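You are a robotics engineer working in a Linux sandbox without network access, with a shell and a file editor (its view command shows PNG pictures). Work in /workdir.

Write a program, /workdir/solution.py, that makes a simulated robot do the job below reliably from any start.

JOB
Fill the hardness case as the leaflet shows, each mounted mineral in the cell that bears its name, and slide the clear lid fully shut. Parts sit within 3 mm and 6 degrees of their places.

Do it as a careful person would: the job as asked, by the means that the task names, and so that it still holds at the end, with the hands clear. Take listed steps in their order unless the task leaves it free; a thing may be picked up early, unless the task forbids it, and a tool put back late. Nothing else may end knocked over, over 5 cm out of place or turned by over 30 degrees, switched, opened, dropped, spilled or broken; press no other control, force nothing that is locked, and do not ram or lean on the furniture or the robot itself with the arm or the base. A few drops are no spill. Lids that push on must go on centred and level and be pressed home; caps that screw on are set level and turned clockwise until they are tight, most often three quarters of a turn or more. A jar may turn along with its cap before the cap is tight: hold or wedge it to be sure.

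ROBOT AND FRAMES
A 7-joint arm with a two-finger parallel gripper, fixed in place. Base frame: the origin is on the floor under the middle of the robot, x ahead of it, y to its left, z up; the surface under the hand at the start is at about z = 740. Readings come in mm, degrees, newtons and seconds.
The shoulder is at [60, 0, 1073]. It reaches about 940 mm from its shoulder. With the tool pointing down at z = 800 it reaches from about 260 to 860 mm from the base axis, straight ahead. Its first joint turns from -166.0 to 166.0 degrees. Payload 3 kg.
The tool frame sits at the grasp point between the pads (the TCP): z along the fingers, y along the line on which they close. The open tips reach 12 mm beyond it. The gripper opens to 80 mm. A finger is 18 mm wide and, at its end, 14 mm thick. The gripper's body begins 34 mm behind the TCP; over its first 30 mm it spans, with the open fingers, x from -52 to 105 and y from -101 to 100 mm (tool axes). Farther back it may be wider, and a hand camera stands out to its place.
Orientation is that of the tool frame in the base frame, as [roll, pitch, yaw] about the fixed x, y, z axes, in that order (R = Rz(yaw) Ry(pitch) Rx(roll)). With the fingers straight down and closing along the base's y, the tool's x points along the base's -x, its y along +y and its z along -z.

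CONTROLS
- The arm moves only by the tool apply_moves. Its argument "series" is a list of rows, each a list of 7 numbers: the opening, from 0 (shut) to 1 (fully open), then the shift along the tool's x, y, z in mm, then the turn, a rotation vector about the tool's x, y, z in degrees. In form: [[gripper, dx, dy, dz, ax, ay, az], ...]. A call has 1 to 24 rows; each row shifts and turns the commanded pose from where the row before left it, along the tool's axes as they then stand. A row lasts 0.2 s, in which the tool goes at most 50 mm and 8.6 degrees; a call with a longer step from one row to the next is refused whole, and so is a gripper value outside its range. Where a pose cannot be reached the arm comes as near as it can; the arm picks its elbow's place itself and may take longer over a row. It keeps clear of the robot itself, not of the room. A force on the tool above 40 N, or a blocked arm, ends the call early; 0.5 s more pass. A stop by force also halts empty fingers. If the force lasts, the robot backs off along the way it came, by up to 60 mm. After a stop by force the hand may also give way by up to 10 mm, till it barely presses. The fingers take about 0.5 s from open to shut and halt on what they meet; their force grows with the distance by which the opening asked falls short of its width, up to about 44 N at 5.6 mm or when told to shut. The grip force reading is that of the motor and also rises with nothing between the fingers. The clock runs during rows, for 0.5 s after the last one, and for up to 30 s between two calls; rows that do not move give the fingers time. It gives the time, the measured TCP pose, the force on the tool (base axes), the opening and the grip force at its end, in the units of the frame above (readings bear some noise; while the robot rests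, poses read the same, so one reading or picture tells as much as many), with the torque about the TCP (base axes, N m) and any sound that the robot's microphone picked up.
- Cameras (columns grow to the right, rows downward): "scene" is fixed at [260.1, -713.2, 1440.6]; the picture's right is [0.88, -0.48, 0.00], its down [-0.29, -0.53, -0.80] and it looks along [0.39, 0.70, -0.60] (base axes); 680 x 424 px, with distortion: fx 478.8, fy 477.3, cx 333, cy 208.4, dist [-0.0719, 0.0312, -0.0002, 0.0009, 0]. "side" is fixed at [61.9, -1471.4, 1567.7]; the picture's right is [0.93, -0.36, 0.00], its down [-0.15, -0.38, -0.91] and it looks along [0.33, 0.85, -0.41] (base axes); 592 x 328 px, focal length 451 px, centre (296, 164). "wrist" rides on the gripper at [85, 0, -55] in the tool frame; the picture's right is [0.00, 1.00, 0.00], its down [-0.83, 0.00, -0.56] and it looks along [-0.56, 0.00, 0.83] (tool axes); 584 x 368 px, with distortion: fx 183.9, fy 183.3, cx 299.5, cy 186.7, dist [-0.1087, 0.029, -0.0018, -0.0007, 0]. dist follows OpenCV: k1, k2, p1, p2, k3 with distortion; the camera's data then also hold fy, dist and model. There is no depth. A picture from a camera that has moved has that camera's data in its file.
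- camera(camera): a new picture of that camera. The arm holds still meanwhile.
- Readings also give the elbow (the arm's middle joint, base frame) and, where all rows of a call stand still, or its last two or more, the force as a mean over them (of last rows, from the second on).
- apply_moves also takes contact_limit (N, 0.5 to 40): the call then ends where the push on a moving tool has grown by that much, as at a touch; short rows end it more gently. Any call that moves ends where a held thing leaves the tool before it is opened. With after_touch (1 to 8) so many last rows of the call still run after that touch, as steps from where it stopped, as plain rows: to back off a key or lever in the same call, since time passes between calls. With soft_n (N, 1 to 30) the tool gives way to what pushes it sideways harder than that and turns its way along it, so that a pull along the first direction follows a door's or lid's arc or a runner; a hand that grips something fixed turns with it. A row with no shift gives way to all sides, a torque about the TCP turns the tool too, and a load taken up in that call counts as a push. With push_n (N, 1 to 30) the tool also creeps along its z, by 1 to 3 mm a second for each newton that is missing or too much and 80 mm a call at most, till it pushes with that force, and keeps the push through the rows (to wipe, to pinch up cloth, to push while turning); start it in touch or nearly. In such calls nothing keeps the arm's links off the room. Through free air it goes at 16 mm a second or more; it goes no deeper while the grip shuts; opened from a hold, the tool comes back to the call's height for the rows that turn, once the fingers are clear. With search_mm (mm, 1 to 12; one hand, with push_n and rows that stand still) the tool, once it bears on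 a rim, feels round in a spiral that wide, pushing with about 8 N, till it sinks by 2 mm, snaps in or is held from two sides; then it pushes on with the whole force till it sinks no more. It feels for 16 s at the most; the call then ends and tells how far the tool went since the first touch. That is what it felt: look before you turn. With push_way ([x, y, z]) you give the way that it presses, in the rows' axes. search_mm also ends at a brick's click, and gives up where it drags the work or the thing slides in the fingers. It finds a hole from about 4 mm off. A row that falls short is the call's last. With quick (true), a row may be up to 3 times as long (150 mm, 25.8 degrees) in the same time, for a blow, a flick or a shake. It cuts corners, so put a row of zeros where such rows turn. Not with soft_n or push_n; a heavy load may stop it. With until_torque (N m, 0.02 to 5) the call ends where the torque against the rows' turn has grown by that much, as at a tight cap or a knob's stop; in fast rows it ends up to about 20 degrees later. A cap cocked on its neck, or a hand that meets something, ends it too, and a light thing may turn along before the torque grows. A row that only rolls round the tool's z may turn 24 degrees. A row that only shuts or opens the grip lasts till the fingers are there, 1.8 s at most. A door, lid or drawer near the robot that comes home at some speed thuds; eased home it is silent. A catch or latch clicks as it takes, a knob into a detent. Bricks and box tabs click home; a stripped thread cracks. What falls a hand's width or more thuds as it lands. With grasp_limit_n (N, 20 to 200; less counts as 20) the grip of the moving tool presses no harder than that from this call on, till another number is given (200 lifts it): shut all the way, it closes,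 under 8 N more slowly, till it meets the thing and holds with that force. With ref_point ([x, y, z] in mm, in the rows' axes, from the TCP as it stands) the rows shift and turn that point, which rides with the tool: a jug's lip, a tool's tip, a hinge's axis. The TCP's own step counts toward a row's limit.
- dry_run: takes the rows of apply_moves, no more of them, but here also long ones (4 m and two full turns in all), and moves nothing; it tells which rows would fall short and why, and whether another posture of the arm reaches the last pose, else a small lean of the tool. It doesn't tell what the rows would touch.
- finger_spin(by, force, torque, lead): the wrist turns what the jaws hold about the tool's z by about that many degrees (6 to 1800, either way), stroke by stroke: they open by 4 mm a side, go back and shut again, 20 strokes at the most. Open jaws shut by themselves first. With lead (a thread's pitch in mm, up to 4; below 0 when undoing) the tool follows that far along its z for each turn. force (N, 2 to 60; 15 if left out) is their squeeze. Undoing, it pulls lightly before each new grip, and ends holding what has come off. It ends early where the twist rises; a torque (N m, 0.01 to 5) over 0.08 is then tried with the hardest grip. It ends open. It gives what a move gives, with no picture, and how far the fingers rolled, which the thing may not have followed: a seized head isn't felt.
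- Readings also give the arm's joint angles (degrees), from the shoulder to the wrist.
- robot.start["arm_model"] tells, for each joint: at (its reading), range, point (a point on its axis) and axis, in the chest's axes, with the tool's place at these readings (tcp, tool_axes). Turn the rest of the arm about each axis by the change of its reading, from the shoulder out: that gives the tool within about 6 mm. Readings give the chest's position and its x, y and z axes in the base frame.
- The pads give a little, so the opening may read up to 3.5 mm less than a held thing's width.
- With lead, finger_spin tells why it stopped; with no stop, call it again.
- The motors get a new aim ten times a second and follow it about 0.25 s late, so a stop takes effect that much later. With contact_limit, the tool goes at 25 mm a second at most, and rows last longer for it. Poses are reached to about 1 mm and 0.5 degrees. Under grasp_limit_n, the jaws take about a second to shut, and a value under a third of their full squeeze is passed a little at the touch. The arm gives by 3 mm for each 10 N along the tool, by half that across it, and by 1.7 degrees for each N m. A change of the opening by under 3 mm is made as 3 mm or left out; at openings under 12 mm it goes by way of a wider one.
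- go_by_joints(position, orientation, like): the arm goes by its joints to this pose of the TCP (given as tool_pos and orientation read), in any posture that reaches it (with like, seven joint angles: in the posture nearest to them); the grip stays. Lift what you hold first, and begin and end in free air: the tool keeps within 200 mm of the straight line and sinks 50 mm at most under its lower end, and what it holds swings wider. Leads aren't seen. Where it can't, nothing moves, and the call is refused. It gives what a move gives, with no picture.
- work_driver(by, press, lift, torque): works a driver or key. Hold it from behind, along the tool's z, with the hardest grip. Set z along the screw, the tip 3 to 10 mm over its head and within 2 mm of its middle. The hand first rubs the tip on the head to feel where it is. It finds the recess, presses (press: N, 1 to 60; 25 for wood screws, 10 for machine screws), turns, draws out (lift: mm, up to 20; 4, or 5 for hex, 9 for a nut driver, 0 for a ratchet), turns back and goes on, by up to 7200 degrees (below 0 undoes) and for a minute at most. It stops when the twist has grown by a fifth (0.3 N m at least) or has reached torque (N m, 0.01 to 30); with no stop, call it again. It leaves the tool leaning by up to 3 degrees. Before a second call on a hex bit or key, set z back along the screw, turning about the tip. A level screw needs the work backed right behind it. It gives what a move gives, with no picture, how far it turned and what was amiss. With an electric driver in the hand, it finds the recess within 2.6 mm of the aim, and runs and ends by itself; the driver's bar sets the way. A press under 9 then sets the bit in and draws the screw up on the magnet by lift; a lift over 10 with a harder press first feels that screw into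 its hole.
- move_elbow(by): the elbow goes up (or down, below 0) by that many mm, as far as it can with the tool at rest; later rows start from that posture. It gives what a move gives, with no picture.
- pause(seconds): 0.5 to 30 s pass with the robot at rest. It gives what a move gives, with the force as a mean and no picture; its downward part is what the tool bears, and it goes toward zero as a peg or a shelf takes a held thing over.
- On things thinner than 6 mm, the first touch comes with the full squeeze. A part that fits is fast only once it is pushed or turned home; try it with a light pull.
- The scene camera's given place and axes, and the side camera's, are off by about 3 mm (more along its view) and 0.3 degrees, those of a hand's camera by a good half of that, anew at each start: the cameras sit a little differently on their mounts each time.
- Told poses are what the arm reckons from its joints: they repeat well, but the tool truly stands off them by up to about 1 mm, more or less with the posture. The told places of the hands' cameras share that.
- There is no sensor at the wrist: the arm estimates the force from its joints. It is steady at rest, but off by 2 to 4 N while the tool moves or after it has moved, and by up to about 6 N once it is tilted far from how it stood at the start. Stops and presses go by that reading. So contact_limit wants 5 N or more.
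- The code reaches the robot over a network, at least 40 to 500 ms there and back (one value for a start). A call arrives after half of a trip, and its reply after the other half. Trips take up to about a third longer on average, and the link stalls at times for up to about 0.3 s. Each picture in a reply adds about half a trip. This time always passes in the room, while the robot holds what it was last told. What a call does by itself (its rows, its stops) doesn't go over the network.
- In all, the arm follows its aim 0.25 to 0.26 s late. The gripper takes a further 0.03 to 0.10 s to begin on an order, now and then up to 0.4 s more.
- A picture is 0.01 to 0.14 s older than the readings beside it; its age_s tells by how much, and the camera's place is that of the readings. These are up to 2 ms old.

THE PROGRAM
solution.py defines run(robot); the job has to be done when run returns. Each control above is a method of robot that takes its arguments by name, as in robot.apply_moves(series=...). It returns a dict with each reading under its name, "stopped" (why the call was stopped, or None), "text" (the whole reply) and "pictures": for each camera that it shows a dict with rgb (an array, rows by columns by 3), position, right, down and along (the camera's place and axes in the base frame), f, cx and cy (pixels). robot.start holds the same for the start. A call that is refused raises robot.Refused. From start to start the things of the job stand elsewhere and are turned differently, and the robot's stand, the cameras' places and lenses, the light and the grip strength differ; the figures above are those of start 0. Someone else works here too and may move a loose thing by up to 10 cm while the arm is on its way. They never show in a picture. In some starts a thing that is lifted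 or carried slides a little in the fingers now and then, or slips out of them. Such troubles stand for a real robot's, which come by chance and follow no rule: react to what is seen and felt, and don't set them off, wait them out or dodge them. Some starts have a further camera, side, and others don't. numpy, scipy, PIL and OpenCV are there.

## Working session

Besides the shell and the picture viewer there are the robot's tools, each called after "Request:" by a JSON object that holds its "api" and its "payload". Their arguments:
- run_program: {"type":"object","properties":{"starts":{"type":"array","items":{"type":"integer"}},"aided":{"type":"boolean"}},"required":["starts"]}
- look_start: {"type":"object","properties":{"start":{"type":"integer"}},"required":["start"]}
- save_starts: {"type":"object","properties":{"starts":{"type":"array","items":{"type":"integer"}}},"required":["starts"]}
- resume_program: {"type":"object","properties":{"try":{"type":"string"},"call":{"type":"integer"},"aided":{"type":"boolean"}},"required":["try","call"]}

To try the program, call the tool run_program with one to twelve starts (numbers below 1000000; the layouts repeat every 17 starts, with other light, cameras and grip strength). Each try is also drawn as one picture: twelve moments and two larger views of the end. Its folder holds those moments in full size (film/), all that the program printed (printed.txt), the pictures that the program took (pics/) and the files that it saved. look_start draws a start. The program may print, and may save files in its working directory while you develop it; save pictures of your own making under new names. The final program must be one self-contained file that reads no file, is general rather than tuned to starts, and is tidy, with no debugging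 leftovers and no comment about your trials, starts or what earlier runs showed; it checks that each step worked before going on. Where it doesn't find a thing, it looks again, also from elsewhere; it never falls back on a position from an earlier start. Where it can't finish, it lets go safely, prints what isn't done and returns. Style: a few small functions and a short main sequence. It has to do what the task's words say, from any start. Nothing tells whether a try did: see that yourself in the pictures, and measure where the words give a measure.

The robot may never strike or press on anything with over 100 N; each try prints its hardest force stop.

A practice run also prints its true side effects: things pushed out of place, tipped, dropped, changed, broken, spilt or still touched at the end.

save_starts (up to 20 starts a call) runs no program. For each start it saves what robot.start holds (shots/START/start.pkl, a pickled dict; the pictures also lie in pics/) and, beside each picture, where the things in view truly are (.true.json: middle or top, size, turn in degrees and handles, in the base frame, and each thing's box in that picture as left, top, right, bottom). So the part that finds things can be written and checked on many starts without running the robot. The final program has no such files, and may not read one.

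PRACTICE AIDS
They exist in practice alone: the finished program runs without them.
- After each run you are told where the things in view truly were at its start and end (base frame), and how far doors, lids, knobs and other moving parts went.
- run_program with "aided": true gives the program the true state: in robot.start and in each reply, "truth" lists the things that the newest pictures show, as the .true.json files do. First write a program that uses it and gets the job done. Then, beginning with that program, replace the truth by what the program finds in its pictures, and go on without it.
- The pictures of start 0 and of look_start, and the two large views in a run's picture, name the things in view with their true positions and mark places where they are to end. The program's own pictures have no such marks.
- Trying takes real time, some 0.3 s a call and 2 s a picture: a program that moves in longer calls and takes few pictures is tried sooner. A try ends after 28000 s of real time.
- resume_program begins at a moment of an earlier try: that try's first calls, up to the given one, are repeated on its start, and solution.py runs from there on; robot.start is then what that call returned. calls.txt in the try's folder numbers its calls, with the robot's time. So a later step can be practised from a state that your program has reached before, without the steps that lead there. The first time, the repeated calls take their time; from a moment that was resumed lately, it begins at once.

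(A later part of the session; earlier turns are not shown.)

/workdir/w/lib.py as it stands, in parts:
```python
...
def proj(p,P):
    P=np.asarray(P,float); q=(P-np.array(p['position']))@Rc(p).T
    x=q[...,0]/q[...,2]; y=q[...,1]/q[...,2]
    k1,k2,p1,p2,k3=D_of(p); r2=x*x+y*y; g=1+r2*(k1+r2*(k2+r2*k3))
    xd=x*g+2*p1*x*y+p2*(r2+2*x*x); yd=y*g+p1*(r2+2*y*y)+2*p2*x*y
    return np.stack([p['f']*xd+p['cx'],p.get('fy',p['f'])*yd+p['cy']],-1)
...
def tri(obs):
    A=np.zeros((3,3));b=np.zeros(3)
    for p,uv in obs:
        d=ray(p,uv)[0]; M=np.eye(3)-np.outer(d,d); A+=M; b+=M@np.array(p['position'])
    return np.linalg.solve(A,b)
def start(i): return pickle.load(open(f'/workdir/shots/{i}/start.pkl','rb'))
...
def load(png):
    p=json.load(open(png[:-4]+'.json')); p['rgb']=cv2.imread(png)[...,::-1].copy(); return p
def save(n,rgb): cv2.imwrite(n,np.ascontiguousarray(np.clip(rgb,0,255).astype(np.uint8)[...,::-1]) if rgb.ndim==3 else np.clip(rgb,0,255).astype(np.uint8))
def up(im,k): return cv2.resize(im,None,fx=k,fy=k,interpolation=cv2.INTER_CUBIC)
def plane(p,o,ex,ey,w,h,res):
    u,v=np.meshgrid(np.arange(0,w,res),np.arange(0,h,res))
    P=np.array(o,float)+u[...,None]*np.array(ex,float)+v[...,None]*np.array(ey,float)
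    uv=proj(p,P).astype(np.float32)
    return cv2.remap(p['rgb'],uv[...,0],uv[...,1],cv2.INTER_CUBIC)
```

View /workdir/w/a.png

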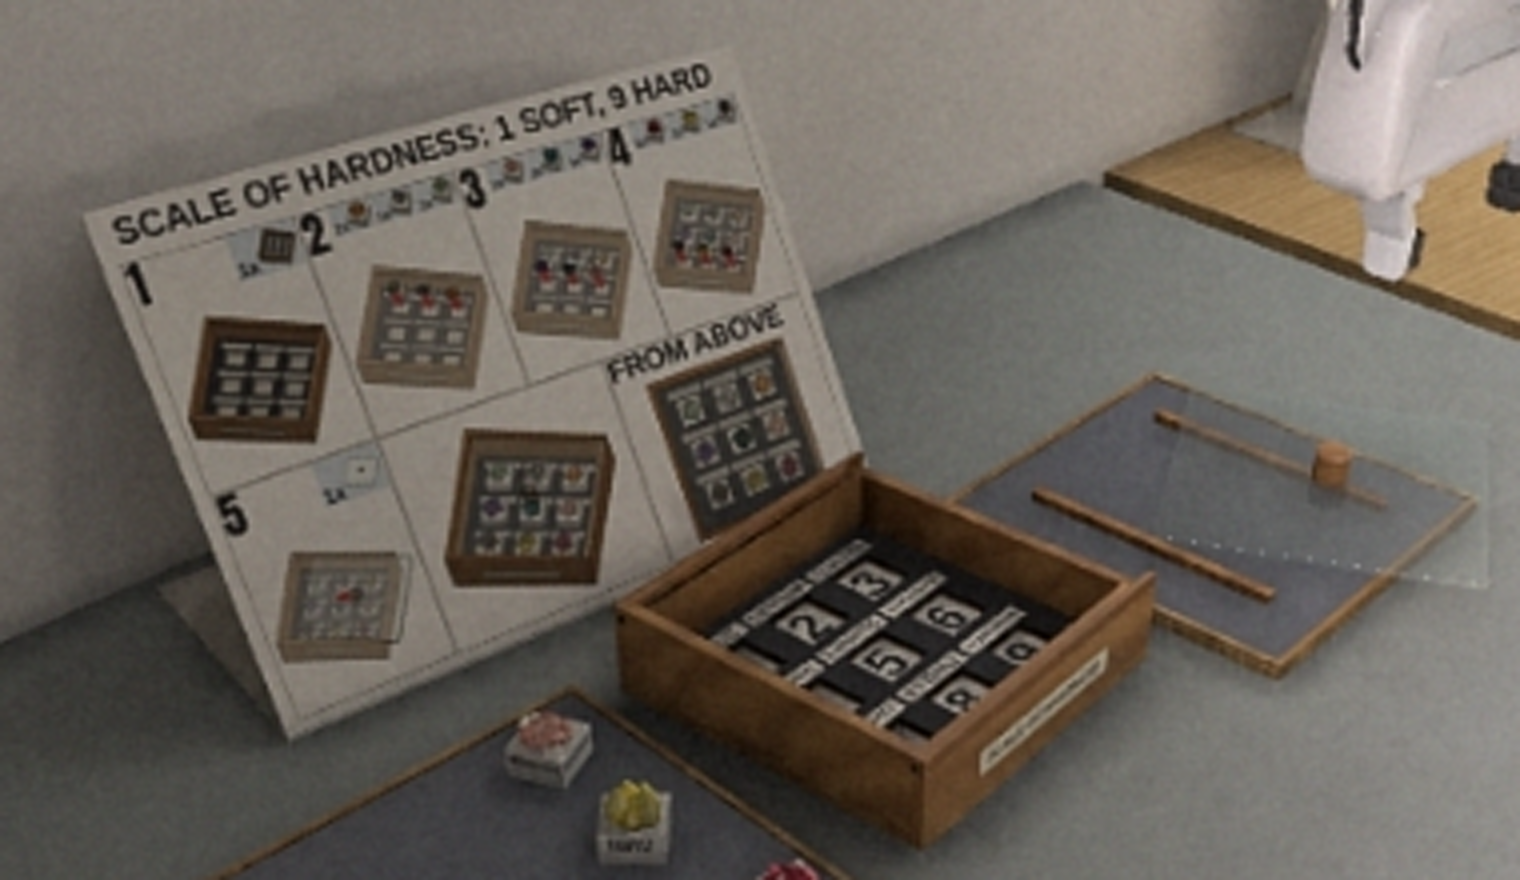

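```bash
cd /workdir; cat > w/mv.py <<'E'
import numpy as np, cv2, pickle
from scipy.spatial.transform import Rotation as Rot
class Arm:
    def __init__(s, robot):
        s.robot=robot; s.last=robot.start; s.grip=1.0
        s.pos=np.array(s.last['tool_pos'],float); s.R=Rot.from_euler('xyz',s.last['orientation'],degrees=True).as_matrix()
    def sync(s):
        s.pos=np.array(s.last['tool_pos'],float); s.R=Rot.from_euler('xyz',s.last['orientation'],degrees=True).as_matrix()
    def move(s,pos,R=None,grip=None,step=45,turn=8,**kw):
        s.sync()
        if R is None: R=s.R
        if grip is not None: s.grip=grip
        pos=np.array(pos,float)
        rv=Rot.from_matrix(s.R.T@R).as_rotvec()
        n=int(max(1,np.ceil(np.linalg.norm(pos-s.pos)/step),np.ceil(np.degrees(np.linalg.norm(rv))/turn)))
        rows=[];Rk=s.R
        d=(pos-s.pos)/n
        for k in range(n):
            rows.append([s.grip,*map(float,Rk.T@d),*map(float,np.degrees(rv/n))]); Rk=Rk@Rot.from_rotvec(rv/n).as_matrix()
        for k in range(0,n,24):
            s.last=s.robot.apply_moves(series=rows[k:k+24],**kw)
            if s.last['stopped']: print('stopped',s.last['stopped']); break
        return s.last
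def down(yaw=0,pitch=0):
    return Rot.from_euler('z',yaw,degrees=True).as_matrix()@Rot.from_euler('y',-pitch,degrees=True).as_matrix()@np.diag([-1.,1,-1])
CAM=np.array([85,0,-55.])
def cam_at(p,R): return np.array(p,float)-R@CAM
E
cat w/mv.py > solution.py; cat >> solution.py <<'E'
def run(robot):
    a=Arm(robot)
    T={t['name']:t for t in robot.start['truth']} if isinstance(robot.start['truth'],list) else robot.start['truth']
    print(T)
    def shot(p,R):
        r=a.move(p,R); print(p,r['tool_pos'],r['orientation'],r['joint angles'],list(r['pictures']))
        r=robot.camera(camera='wrist'); print(r['text'])
    shot([650,-20,1000],down(0,0))
    shot([780,-25,950],down(0,25))
    shot([830,60,930],down(0,25))
    shot([830,-120,930],down(0,25))
    shot([700,-20,950],down(0,0))
    shot([680,-20,870],down(0,0))
    shot(cam_at([680,-22,930],down(0,-34)),down(0,-34))
    shot([650,-20,950],down(0,0))
    shot([600,-20,860],down(60,0))
    shot([680,-120,860],down(80,0))
    shot([680,-120,950],down(0,0))
    shot([650,-316,900],down(0,0))
    shot([650,-316,820],down(0,0))
    shot([650,-316,950],down(0,0))
    shot([650,280,950],down(0,0))
    shot([650,280,860],down(0,0))
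    shot([586,220,810],down(0,0))
    shot([680,154,820],down(0,0))
E
```

```text
(no output)
```

Request:
{"api": "run_program", "payload": {"starts": [0], "aided": true}}

```text
start 0: the program ran to its end; ended at 45 s after 36 calls; force stops 0; side effects: none; picture: runs/002_start0/film.png
truly, at the start (base frame, mm): hardness case middle [680.0, -22.0, 771.0], turned -91.0 degrees; mounted talc middle [680.0, 154.0, 768.0], turned -86.0 degrees; mounted gypsum middle [758.0, 306.0, 766.0], turned -97.0 degrees; mounted calcite middle [538.0, 377.0, 756.0], turned 171.0 degrees; mounted fluorite middle [779.0, 183.0, 766.0], turned -10.0 degrees; mounted apatite middle [674.0, 296.0, 767.0], turned -179.0 degrees; mounted orthoclase middle [586.0, 220.0, 766.0], turned 2.0 degrees; mounted quartz middle [615.0, 318.0, 766.0], turned -166.0 degrees; mounted topaz middle [669.0, 389.0, 759.0], turned 60.0 degrees; mounted corundum middle [670.0, 203.0, 766.0], turned 83.0 degrees; sliding lid middle [653.0, -316.0, 769.0], turned 9.0 degrees
truly, at the end (base frame, mm): hardness case middle [680.0, -22.0, 771.0], turned -91.0 degrees; mounted talc middle [680.0, 154.0, 768.0], turned -86.0 degrees; mounted gypsum middle [758.0, 306.0, 766.0], turned -97.0 degrees; mounted calcite middle [538.0, 377.0, 756.0], turned 171.0 degrees; mounted fluorite middle [779.0, 183.0, 766.0], turned -10.0 degrees; mounted apatite middle [674.0, 296.0, 767.0], turned -179.0 degrees; mounted orthoclase middle [586.0, 220.0, 766.0], turned 2.0 degrees; mounted quartz middle [615.0, 318.0, 766.0], turned -166.0 degrees; mounted topaz middle [669.0, 389.0, 759.0], turned 60.0 degrees; mounted corundum middle [670.0, 203.0, 766.0], turned 83.0 degrees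; sliding lid middle [653.0, -316.0, 769.0], turned 9.0 degrees; mineral board middle [680.0, 230.0, 746.0], turned -90.0 degrees; hardness case leaflet middle [955.0, -29.0, 873.0], turned -85.0 degrees; lid board middle [645.0, -287.0, 748.0], turned -89.0 degrees
89.0, 759.0], 'size': [34.0, 34.0, 37.0], 'yaw': 60.0, 'tilt': 0, 'foot_top_z': [740.0, 777.0]}, 'mounted corundum': {'name': 'mounted corundum', 'centre': [670.0, 203.0, 766.0], 'size': [34.0, 34.0, 35.0], 'yaw': 83.0, 'tilt': 0, 'foot_top_z': [749.0, 784.0]}, 'sliding lid': {'name': 'sliding lid', 'centre': [653.0, -316.0, 769.0], 'size': [208.0, 207.0, 24.0], 'yaw': 9.0, 'tilt': 0, 'foot_top_z': [757.0, 781.0]}}
[650, -20, 1000] [649.4, -19.0, 1000.1] [-179.9, -0.1, -179.9] [24.5, 12.7, -27.6, 114.6, 7.2, 54.4, -6.8] []
taken
[780, -25, 950] [780.4, -25.5, 950.2] [-179.9, 24.9, 179.9] [18.2, 30.4, -21.1, 105.3, 25.2, 22.8, -19.0] []
taken
[830, 60, 930] [829.7, 59.5, 930.9] [-180.0, 25.3, -180.0] [23.2, 40.6, -21.3, 92.0, 22.5, 25.6, -8.6] []
taken
[830, -120, 930] [829.7, -120.3, 929.4] [179.7, 24.9, 180.0] [5.0, 41.3, -16.7, 88.8, 28.9, 28.8, -28.1] []
taken
[700, -20, 950] [701.5, -19.2, 948.7] [180.0, 0.0, 179.9] [20.4, 25.6, -24.5, 104.7, 13.1, 52.5, -9.9] []
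taken
[680, -20, 870] [679.2, -20.5, 870.5] [180.0, 0.1, 179.9] [20.9, 29.9, -23.9, 111.5, 17.6, 42.0, -13.3] []
taken
[719.71258398 -22.         836.87153671] [720.5, -21.7, 837.3] [-179.9, -34.1, -179.9] [7.9, 65.2, -19.2, 50.1, 14.2, 100.9, -7.6] []
taken
[650, -20, 950] [649.3, -20.5, 950.1] [-179.8, 0.1, 179.9] [22.8, 16.9, -25.8, 117.1, 9.6, 47.8, -8.4] []
taken
[600, -20, 860] [600.6, -19.2, 859.0] [179.8, 0.0, -119.7] [15.0, 19.3, -16.5, 129.0, 10.1, 32.9, -69.4] []
taken
[680, -120, 860] [679.5, -120.9, 860.3] [-179.9, 0.3, -100.1] [0.9, 30.9, -12.6, 109.0, 10.2, 41.1, -97.6] []
taken
[680, -120, 950] [679.3, -120.1, 950.6] [-179.8, 0.0, 179.6] [16.0, 24.5, -29.5, 107.3, 14.8, 52.0, -20.1] []
taken
[650, -316, 900] [650.8, -315.4, 899.0] [179.8, -0.1, -179.9] [-2.7, 36.3, -29.4, 97.9, 21.9, 51.8, -41.3] []
taken
[650, -316, 820] [649.4, -316.4, 819.8] [-179.9, 0.0, -179.9] [-5.5, 43.7, -25.6, 98.0, 25.2, 44.0, -43.3] []
taken
[650, -316, 950] [650.4, -315.5, 950.6] [-179.8, 0.1, -179.9] [-0.8, 31.9, -32.0, 97.2, 19.6, 56.4, -39.9] []
taken
[650, 280, 950] [651.9, 278.9, 951.4] [-180.0, -0.2, 179.8] [41.0, 26.5, -17.8, 101.3, 9.7, 53.8, 19.4] []
taken
[650, 280, 860] [649.7, 280.2, 860.0] [179.9, -0.2, 179.8] [40.7, 34.7, -16.8, 103.2, 13.9, 44.2, 16.8] []
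taken
[586, 220, 810] [585.8, 219.6, 810.4] [180.0, 0.4, -179.7] [39.5, 29.4, -15.9, 122.4, 15.5, 29.6, 11.7] []
taken
[680, 154, 820] [680.4, 153.8, 819.4] [-179.9, -0.1, -180.0] [30.4, 37.5, -17.3, 106.1, 16.6, 39.0, 3.5] []
taken
```

```bash
cd /workdir; ls -R runs/002_start0 | head -80; cat runs/002_start0/calls.txt | head; head -c 1500 runs/002_start0/printed.txt
```

```text
runs/002_start0:
calls.txt
film
film.png
pics
printed.txt
solution.py

runs/002_start0/film:
00_0s.png
01_6s.png
02_6s.png
03_13s.png
04_19s.png
05_25s.png
06_25s.png
07_30s.png
08_38s.png
09_44s.png
10_44s.png
11_45s.png

runs/002_start0/pics:
000_scene.json
000_scene.png
000_side.json
000_side.png
000_wrist.json
000_wrist.png
002_wrist.json
002_wrist.png
005_wrist.json
005_wrist.png
007_wrist.json
007_wrist.png
009_wrist.json
009_wrist.png
012_wrist.json
012_wrist.png
014_wrist.json
014_wrist.png
016_wrist.json
016_wrist.png
019_wrist.json
019_wrist.png
021_wrist.json
021_wrist.png
023_wrist.json
023_wrist.png
026_wrist.json
026_wrist.png
029_wrist.json
029_wrist.png
031_wrist.json
031_wrist.png
033_wrist.json
033_wrist.png
036_wrist.json
036_wrist.png
038_wrist.json
038_wrist.png
040_wrist.json
040_wrist.png
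043_wrist.json
043_wrist.png
1 3.7 s apply_moves
2 4.0 s camera
3 6.0 s apply_moves
4 6.3 s camera
5 7.8 s apply_moves
6 8.2 s camera
7 10.1 s apply_moves
8 10.4 s camera
9 13.0 s apply_moves
10 13.3 s camera
{'hardness case': {'name': 'hardness case', 'centre': [680.0, -22.0, 771.0], 'size': [218.0, 218.0, 63.0], 'yaw': -91.0, 'tilt': 0, 'foot_top_z': [740.0, 803.0]}, 'mounted talc': {'name': 'mounted talc', 'centre': [680.0, 154.0, 768.0], 'size': [34.0, 34.0, 38.0], 'yaw': -86.0, 'tilt': 0, 'foot_top_z': [749.0, 787.0]}, 'mounted gypsum': {'name': 'mounted gypsum', 'centre': [758.0, 306.0, 766.0], 'size': [34.0, 34.0, 34.0], 'yaw': -97.0, 'tilt': 0, 'foot_top_z': [749.0, 783.0]}, 'mounted calcite': {'name': 'mounted calcite', 'centre': [538.0, 377.0, 756.0], 'size': [34.0, 34.0, 33.0], 'yaw': 171.0, 'tilt': 0, 'foot_top_z': [740.0, 773.0]}, 'mounted fluorite': {'name': 'mounted fluorite', 'centre': [779.0, 183.0, 766.0], 'size': [34.0, 34.0, 35.0], 'yaw': -10.0, 'tilt': 0, 'foot_top_z': [749.0, 784.0]}, 'mounted apatite': {'name': 'mounted apatite', 'centre': [674.0, 296.0, 767.0], 'size': [34.0, 34.0, 35.0], 'yaw': -179.0, 'tilt': 0, 'foot_top_z': [749.0, 784.0]}, 'mounted orthoclase': {'name': 'mounted orthoclase', 'centre': [586.0, 220.0, 766.0], 'size': [34.0, 34.0, 33.0], 'yaw': 2.0, 'tilt': 0, 'foot_top_z': [749.0, 782.0]}, 'mounted quartz': {'name': 'mounted quartz', 'centre': [615.0, 318.0, 766.0], 'size': [34.0, 34.0, 34.0], 'yaw': -166.0, 'tilt': 0, 'foot_top_z': [749.0, 783.0]}, 'mounted topaz': {'name': 'mounted topaz', 'centre': [669.0, 389.0, 759.0], 'size': [34.0, 34.0, 37.0], 'yaw': 60.0, 'tilt': 0, 'foot_top_z': [740.0, 777.0]}, 'mounted corundum': {'name': 'mo
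```

View /workdir/runs/002_start0/film.png

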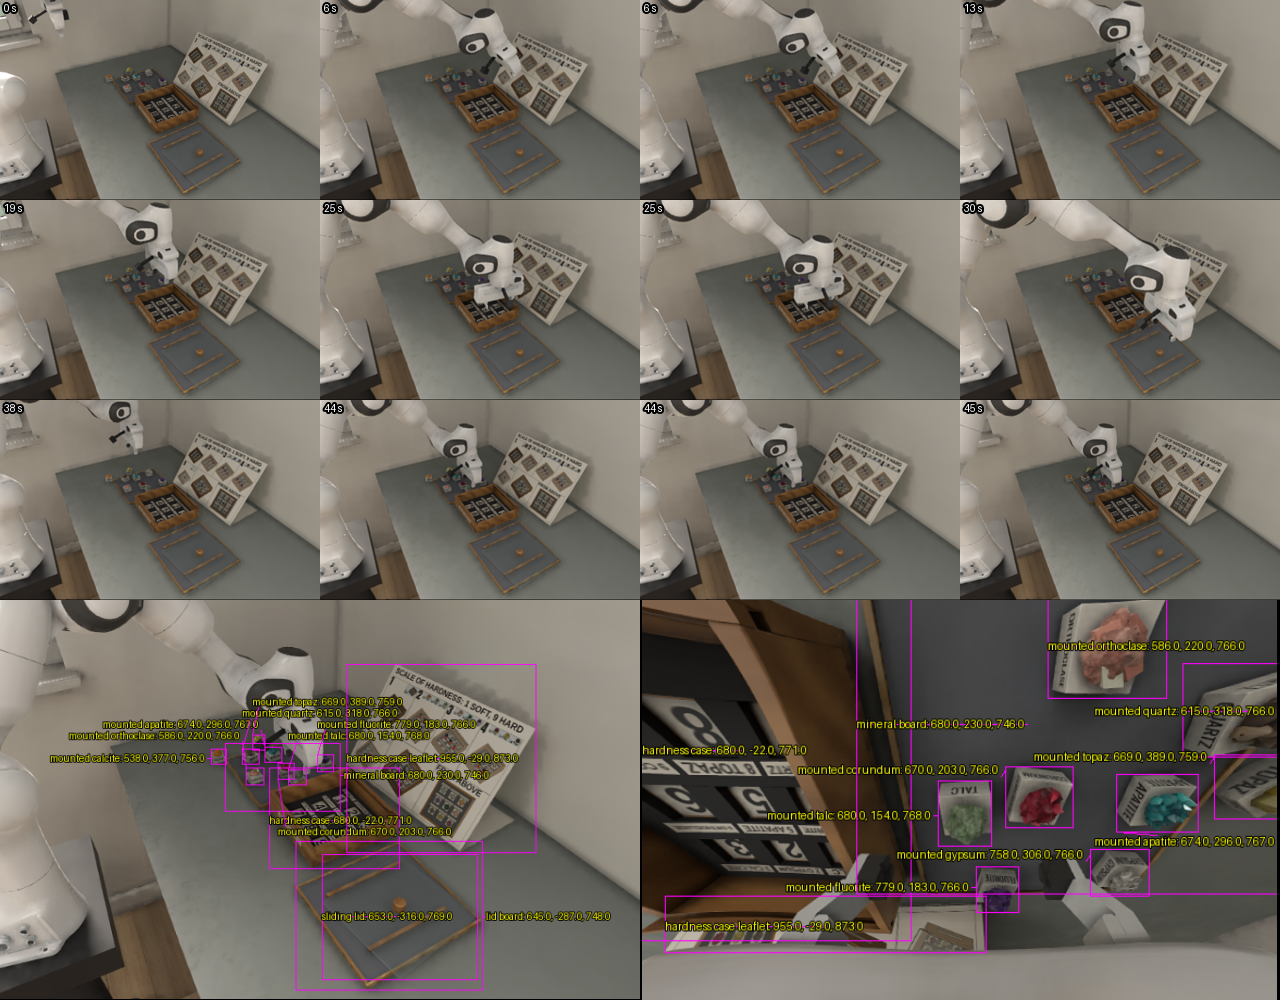

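```bash
cd /workdir/w; cat > mont.py <<'E'
import sys
from lib import *
def mont(files,out,cols=2,k=1.3,rot=True):
    ims=[]
    for f in files:
        im=cv2.imread(f)
        if rot and 'wrist' in f: im=im[::-1,::-1].copy()
        im=up(im,k); cv2.putText(im,f.split('/')[-1][:9],(5,20),0,0.6,(0,255,255),2); ims.append(im)
    h=max(i.shape[0] for i in ims); w=max(i.shape[1] for i in ims)
    ims=[np.pad(i,((0,h-i.shape[0]),(0,w-i.shape[1]),(0,0))) for i in ims]
    while len(ims)%cols: ims.append(np.zeros_like(ims[0]))
    cv2.imwrite(out,np.vstack([np.hstack(ims[i:i+cols]) for i in range(0,len(ims),cols)]))
E
python3 -c "
from mont import *
fs=sorted(glob.glob('../runs/002_start0/pics/*wrist.png'))[1:]
mont(fs[:6],'a.png');mont(fs[6:12],'b.png');mont(fs[12:],'c.png')
"
```

```text
(no output)
```

View /workdir/w/a.png

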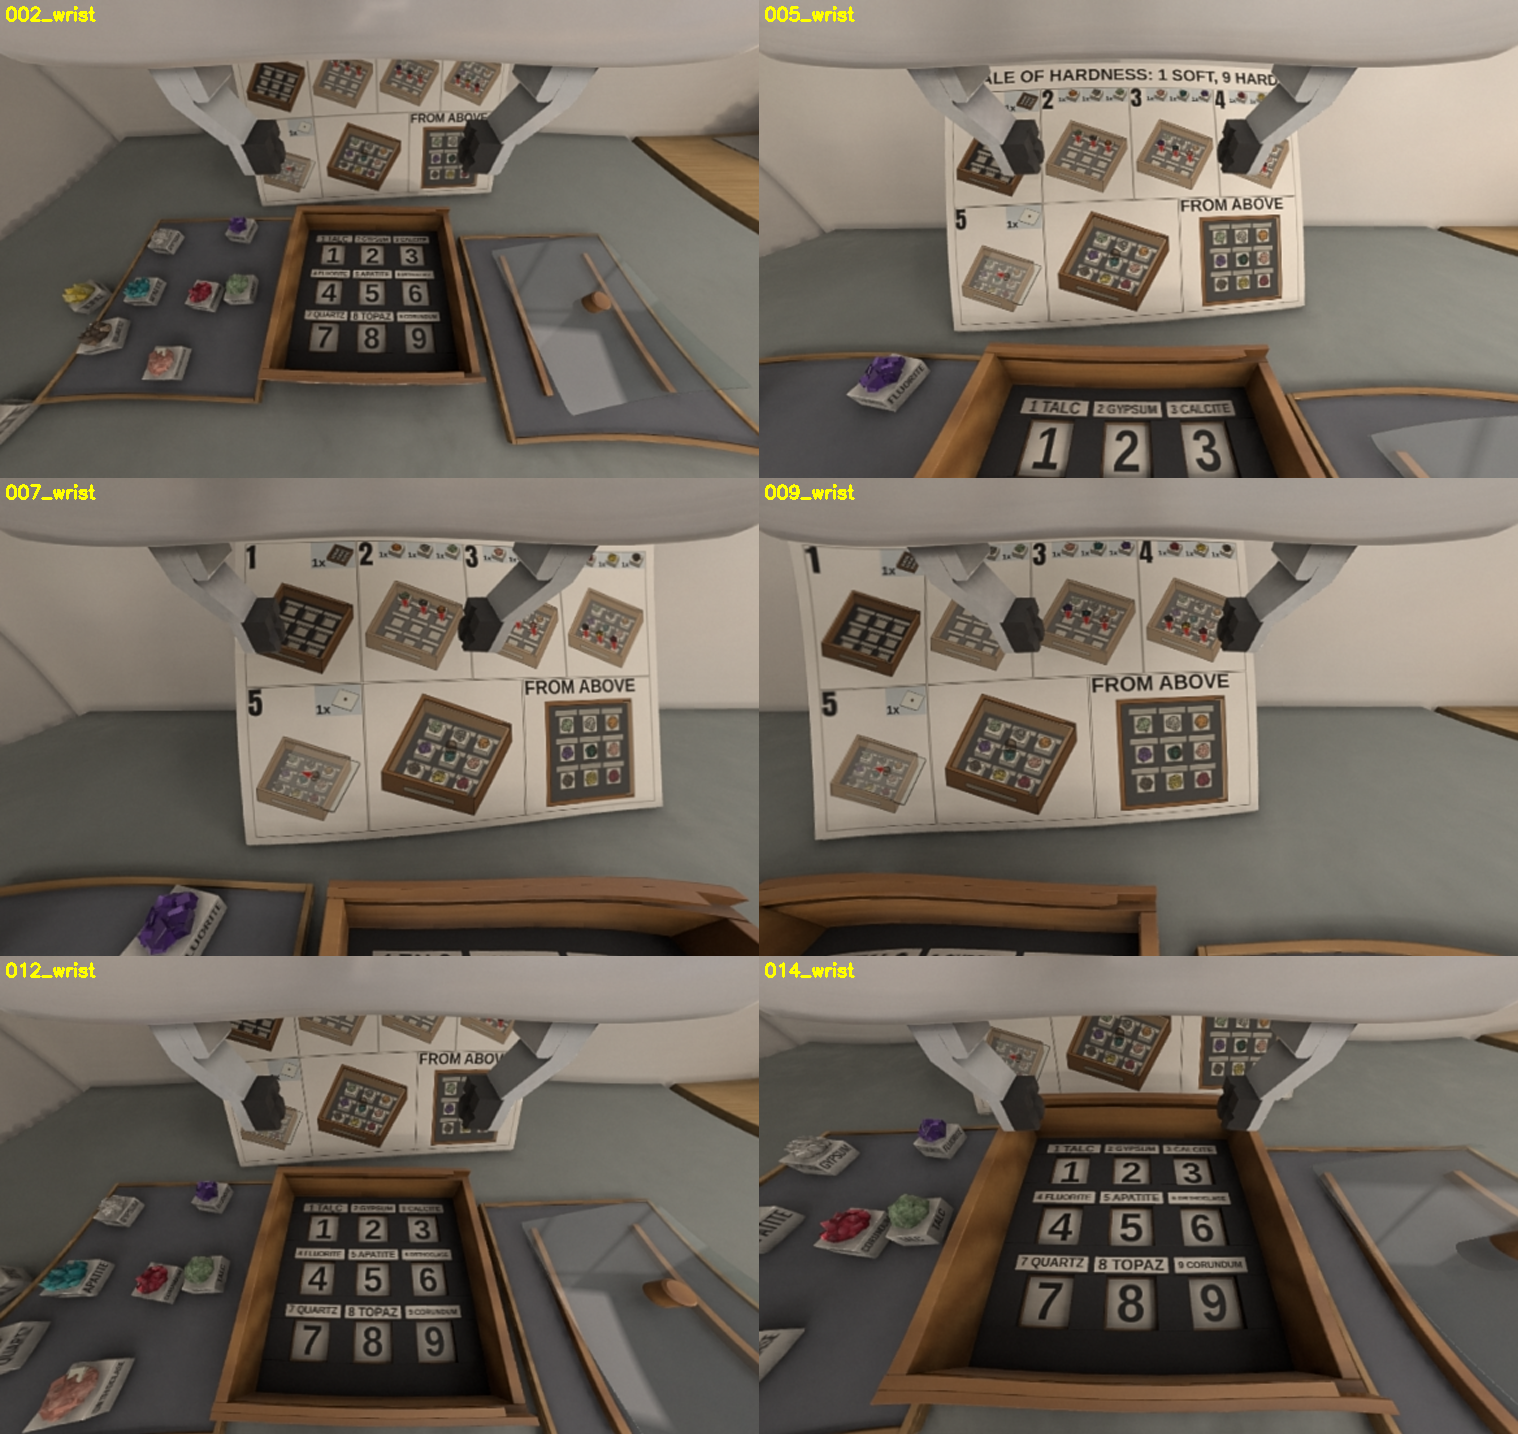

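View /workdir/w/b.png

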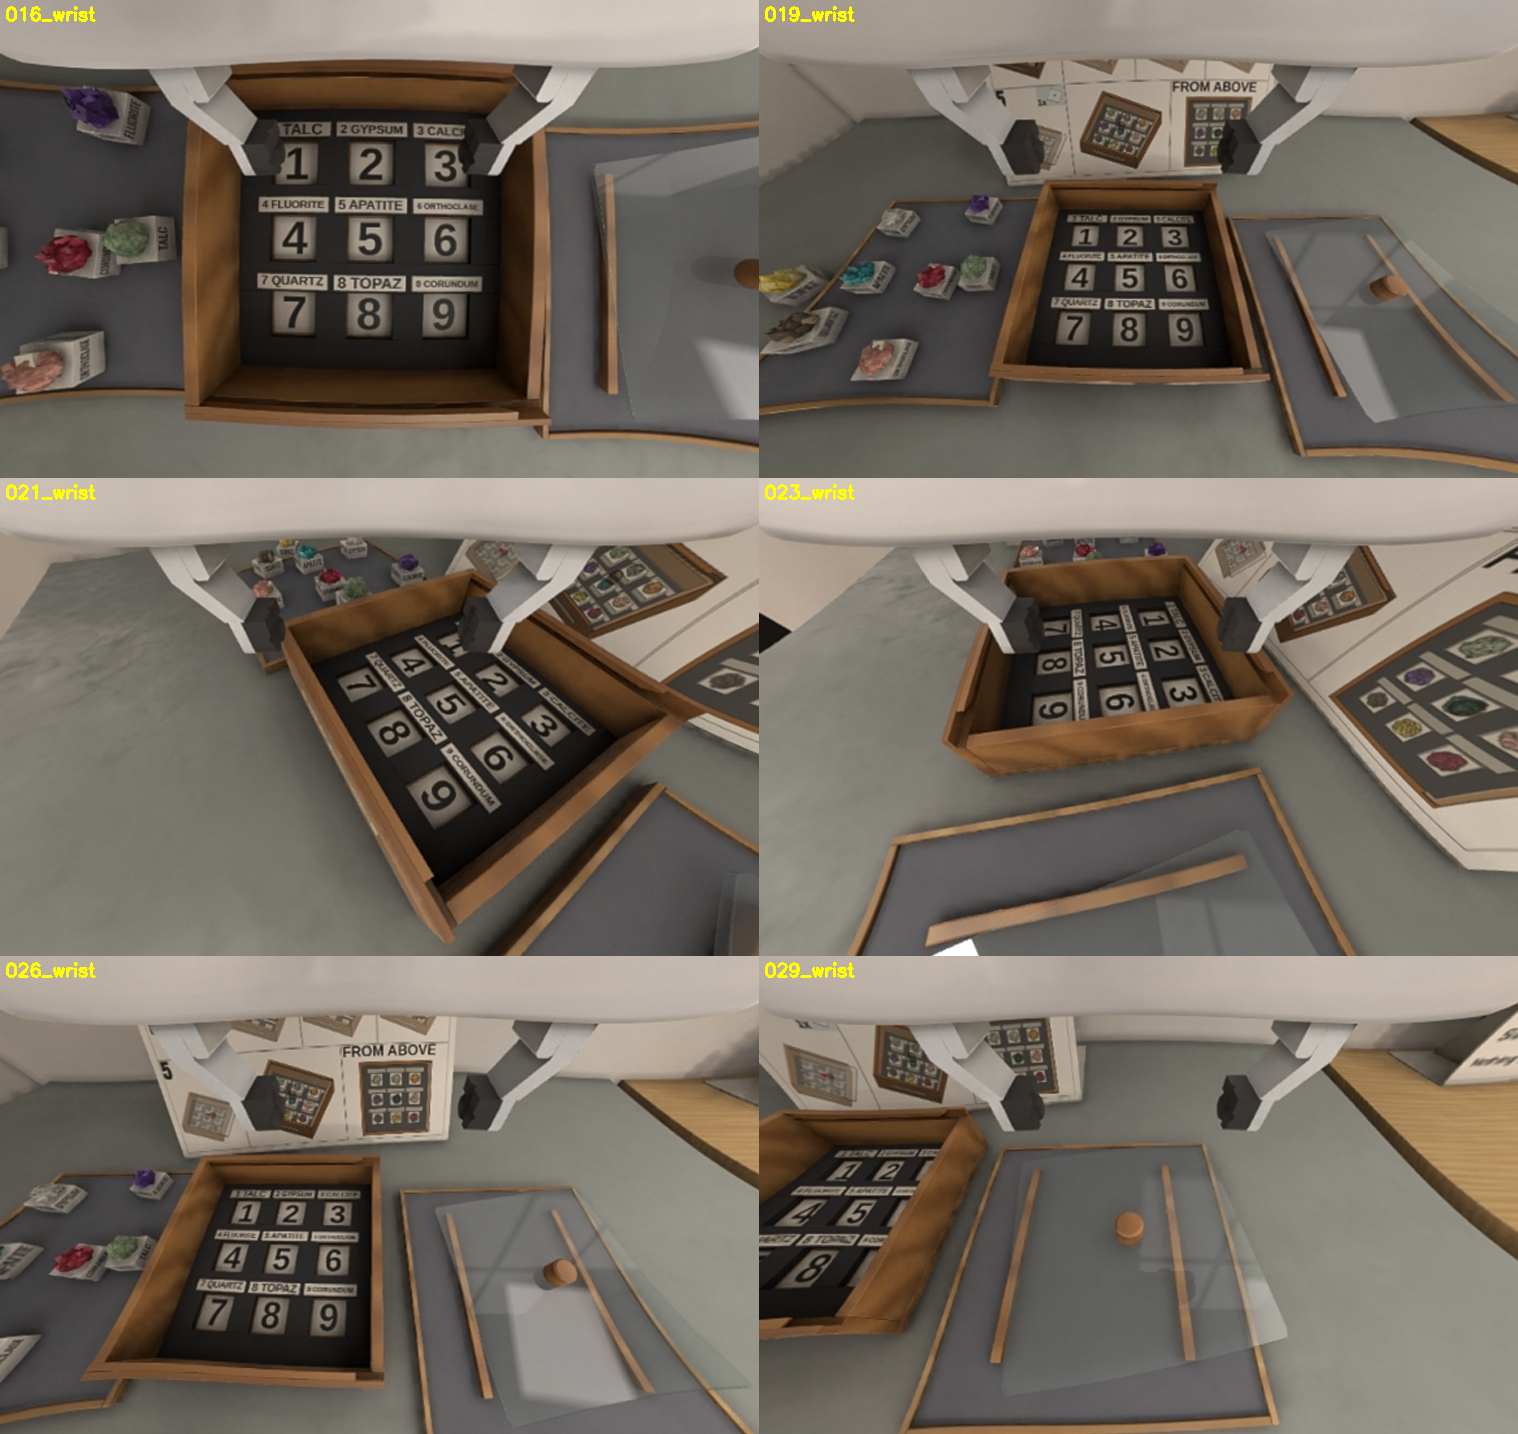

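View /workdir/w/c.png

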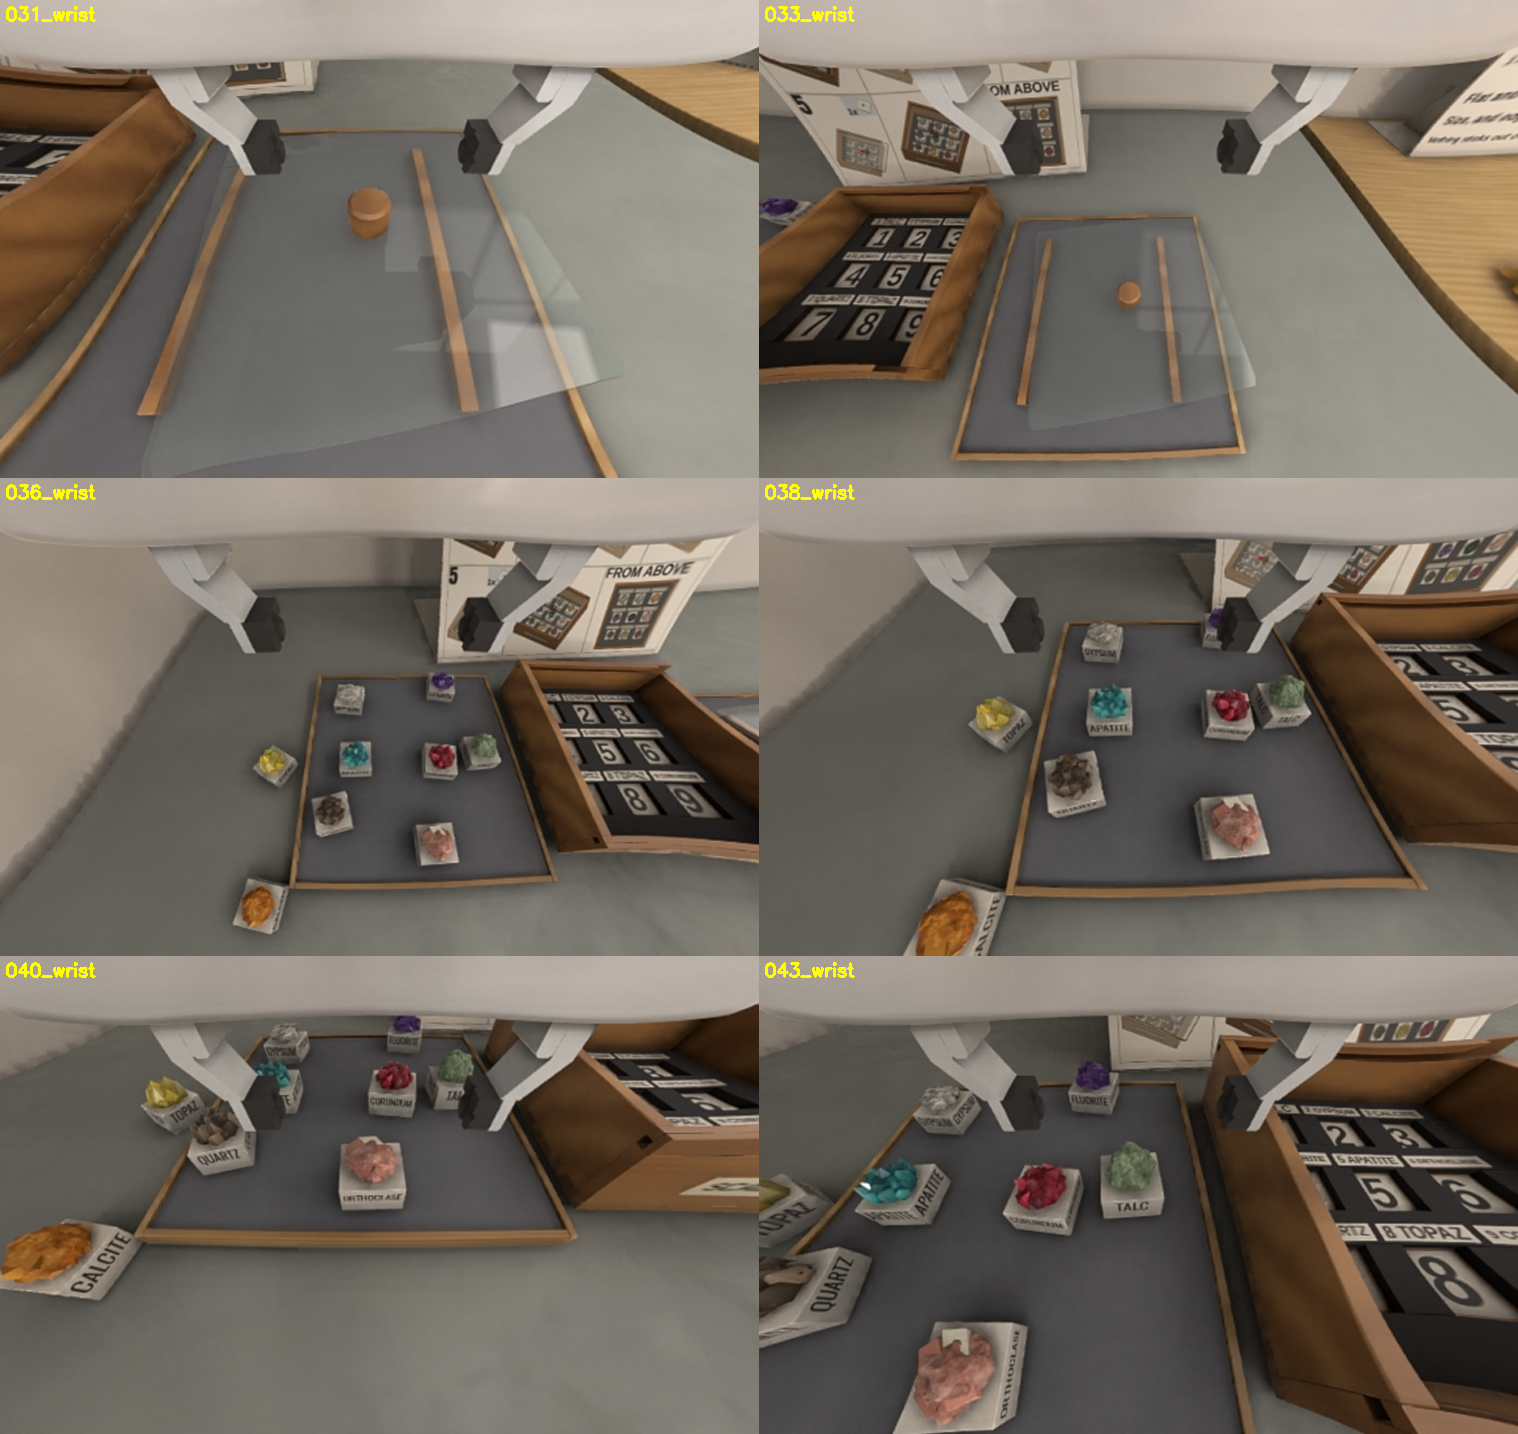

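```bash
cd /workdir/w; python3 -c "
from lib import *
P={k:load(f'../runs/002_start0/pics/{k:03d}_wrist.png') for k in [7,9,14,16,21,23]}
a=up(P[9]['rgb'][::-1,::-1][300:368,200:330],6)
b=up(P[21]['rgb'][::-1,::-1][270:368,290:420],6)
c=up(P[21]['rgb'][::-1,::-1][120:220,440:570],6)
d=up(P[23]['rgb'][::-1,::-1][130:230,120:250],6)
e=up(P[23]['rgb'][::-1,::-1][110:210,310:440],6)
f=up(P[16]['rgb'][::-1,::-1][280:348,330:460],6)
save('a.png',np.hstack([np.vstack([a,c,d]),np.pad(np.vstack([f,b,e]),((0,12),(0,0),(0,0)))]))
"
```

```text
(no output)
```

View /workdir/w/a.png

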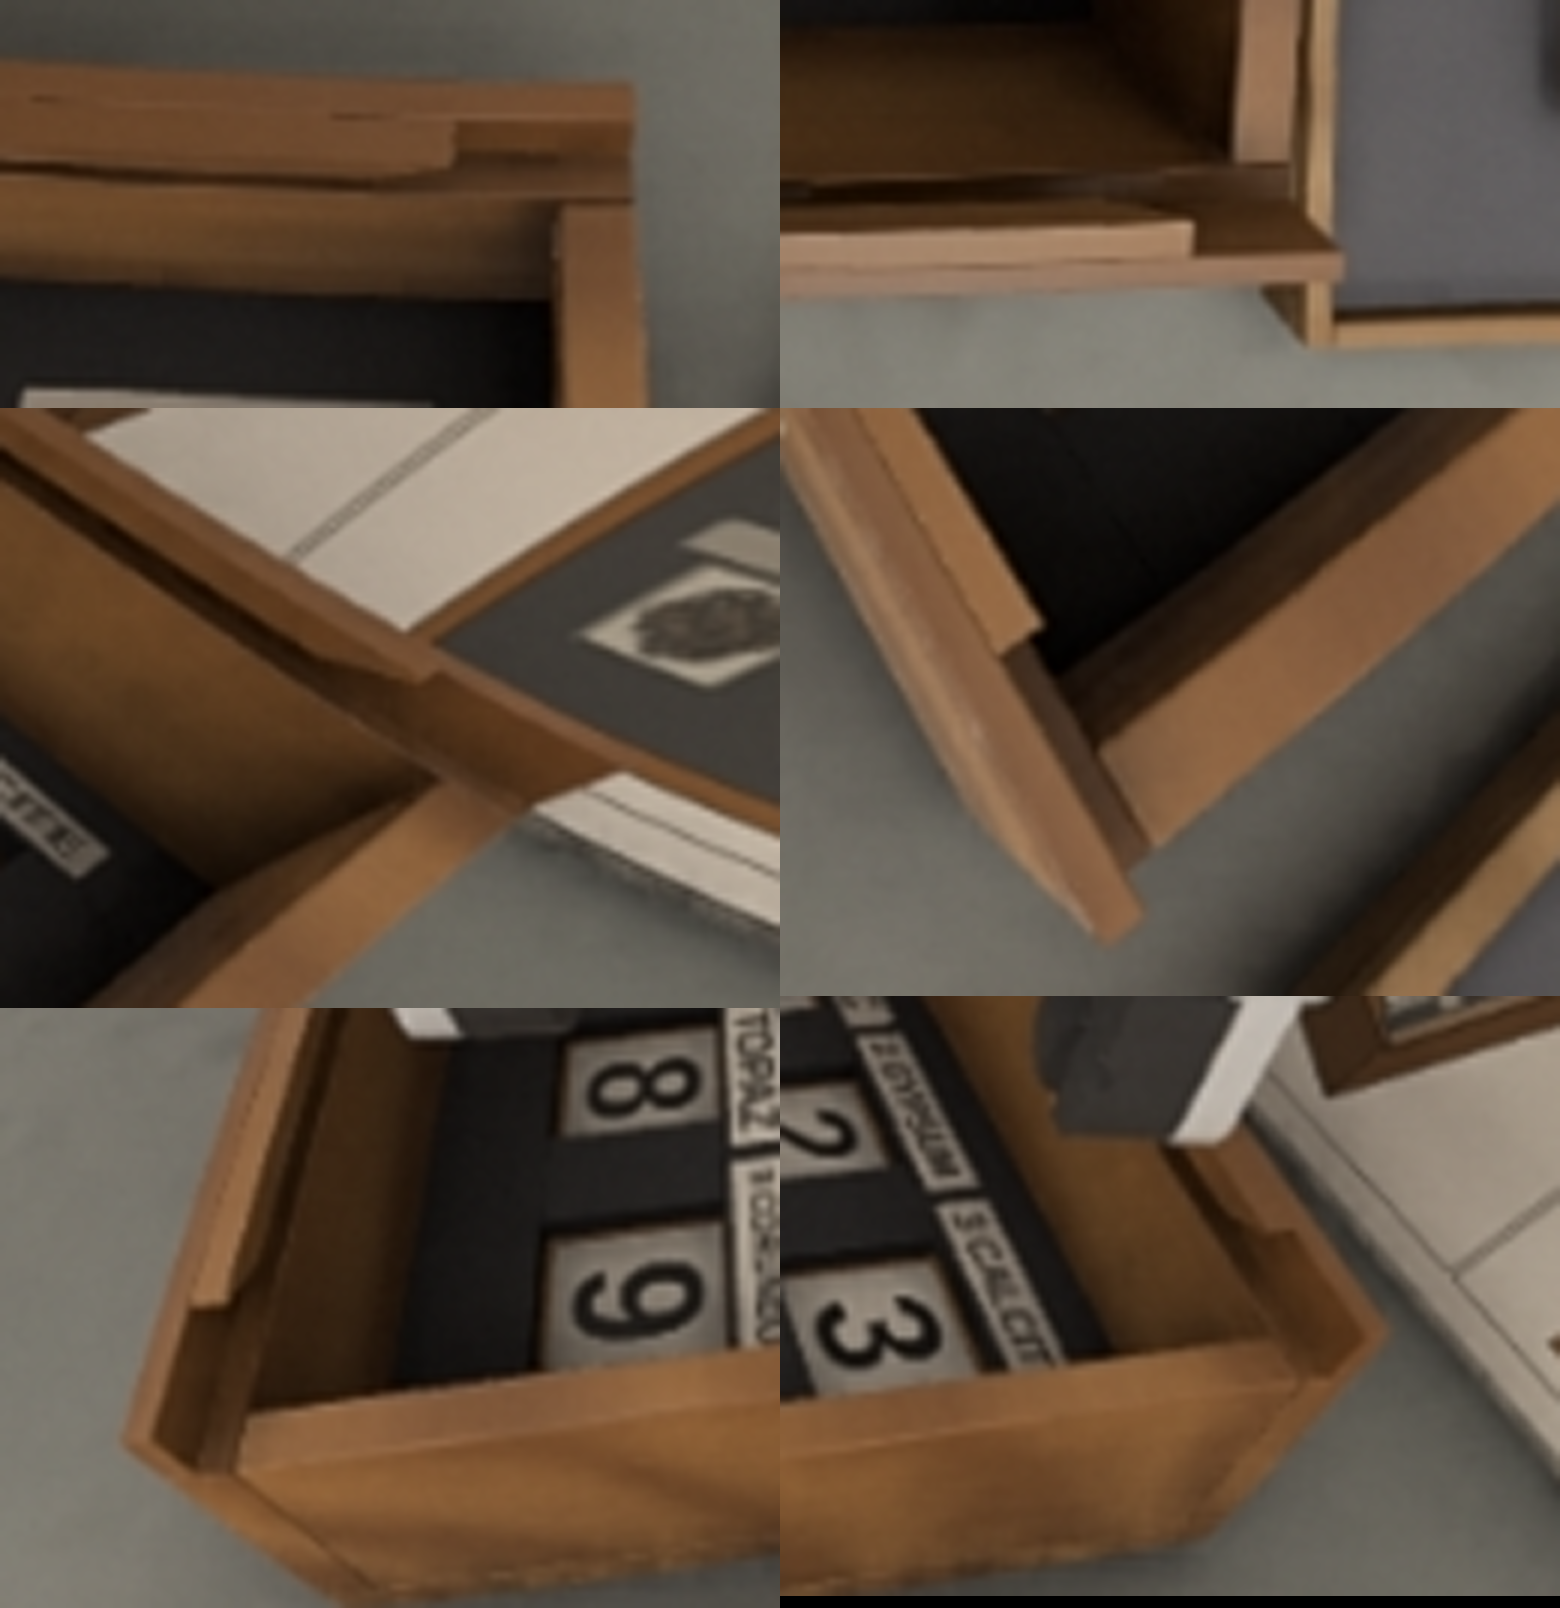

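```bash
cd /workdir/w; cat > m1.py <<'E'
from lib import *
P={k:load(f'../runs/002_start0/pics/{k:03d}_wrist.png') for k in [2,7,9,12,14,16,19,21,23,26,29,31,33,36,38,40,43]}
def un(k,x0,y0,px,py,ox=0,oy=0):
    u=(px-ox+.5)/6-.5+x0; v=(py-oy+.5)/6-.5+y0
    return P[k],(583-u,367-v)
def show(n,obs):
    X=tri(obs); print(n,X.round(1),[np.round(proj(p,X)-uv,1) for p,uv in obs])
a=lambda x,y:un(9,200,300,x,y); c=lambda x,y:un(21,440,120,x,y,0,408); d=lambda x,y:un(23,120,130,x,y,0,1008)
f=lambda x,y:un(16,330,280,x,y,780,0); b=lambda x,y:un(21,290,270,x,y,780,408); e=lambda x,y:un(23,310,110,x,y,780,996)
show('far outer top corner',[a(632,85),e(1390,1327)])
show('far lip start inner top',[a(457,123),c(442,672),e(1295,1232)])
show('far rightwall outer top',[a(636,203),c(540,808),e(1305,1380)])
show('far rightwall inner top',[a(560,205),c(440,778),e(1265,1340)])
show('near rightwall outer top',[f(1290,163),b(1153,847),d(238,1473)])
show('near rightwall inner top',[f(1233,163),b(1098,752),d(247,1417)])
show('near outer top corner',[f(1343,278),b(1107,945),d(122,1442)])
show('near inner top corner',[f(1340,253),b(1145,915)])
show('near lip start',[f(1193,221),b(1043,630),d(228,1305)])
show('near lip start outer',[f(1195,256),b(1002,657),d(192,1307)])
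# ortho sheet
for z in (744,750):
  ims=[plane(P[k],[800,100,z],[0,-1,0],[-1,0,0],240,240,.4) for k in (16,14,21)]
  save(f'o{z}.png',np.hstack(ims))
g=lambda im:cv2.cvtColor(im,cv2.COLOR_RGB2GRAY).astype(np.float32)
def height(ks,x0,y0,w,h,zs):
    out=[]
    for z in zs:
        I=[g(plane(P[k],[x0,y0,z],[0,-1,0],[-1,0,0],w,h,.4)).ravel() for k in ks]
        out.append(np.corrcoef(I).mean())
    return zs[np.argmax(out)],max(out)
print('digit5',height([16,14,21,23,12],690,-10,24,24,np.arange(738,765,.25)))
print('label5',height([16,14,21,23,12],713,0,44,10,np.arange(738,765,.25)))
E
python3 m1.py
```

```text
far outer top corner [ 785.3 -132.7  802.9] [array([ 0.5, -0.7]), array([-0.7, -0.1])]
far lip start inner top [ 782.6 -112.2  800.6] [array([ 1.3, -0. ]), array([-1.2, -0.4]), array([-0. , -0.4])]
far rightwall outer top [ 777.  -132.4  793.2] [array([1.4, 0.1]), array([-0.9, -1.6]), array([-0.6,  0.7])]
far rightwall inner top [ 777.2 -123.6  790.4] [array([ 1.7, -0.8]), array([-0.8, -0.8]), array([-0.9, -0. ])]
near rightwall outer top [ 579.1 -128.8  791.3] [array([0.8, 2. ]), array([-0.3, -1. ]), array([1.6, 0.6])]
near rightwall inner top [ 579.3 -120.6  791.6] [array([0.6, 1.5]), array([-0.1, -0.9]), array([1.1, 0.6])]
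near outer top corner [ 570.5 -128.6  801.6] [array([0.9, 1.4]), array([-0.6, -0.7]), array([1.2, 0.4])]
near inner top corner [ 573.9 -127.8  803. ] [array([-0.2,  0. ]), array([0.3, 0.2])]
near lip start [ 579.2 -108.8  801.1] [array([0.7, 2.1]), array([-0.1, -0.8]), array([1.5, 0.7])]
near lip start outer [ 574.8 -108.7  801.8] [array([0.9, 1.9]), array([-0.4, -1.2]), array([1.3, 0.8])]
digit5 (np.float64(749.0), np.float64(0.8193610941931173))
label5 (np.float64(755.75), np.float64(0.7607318827191564))
```

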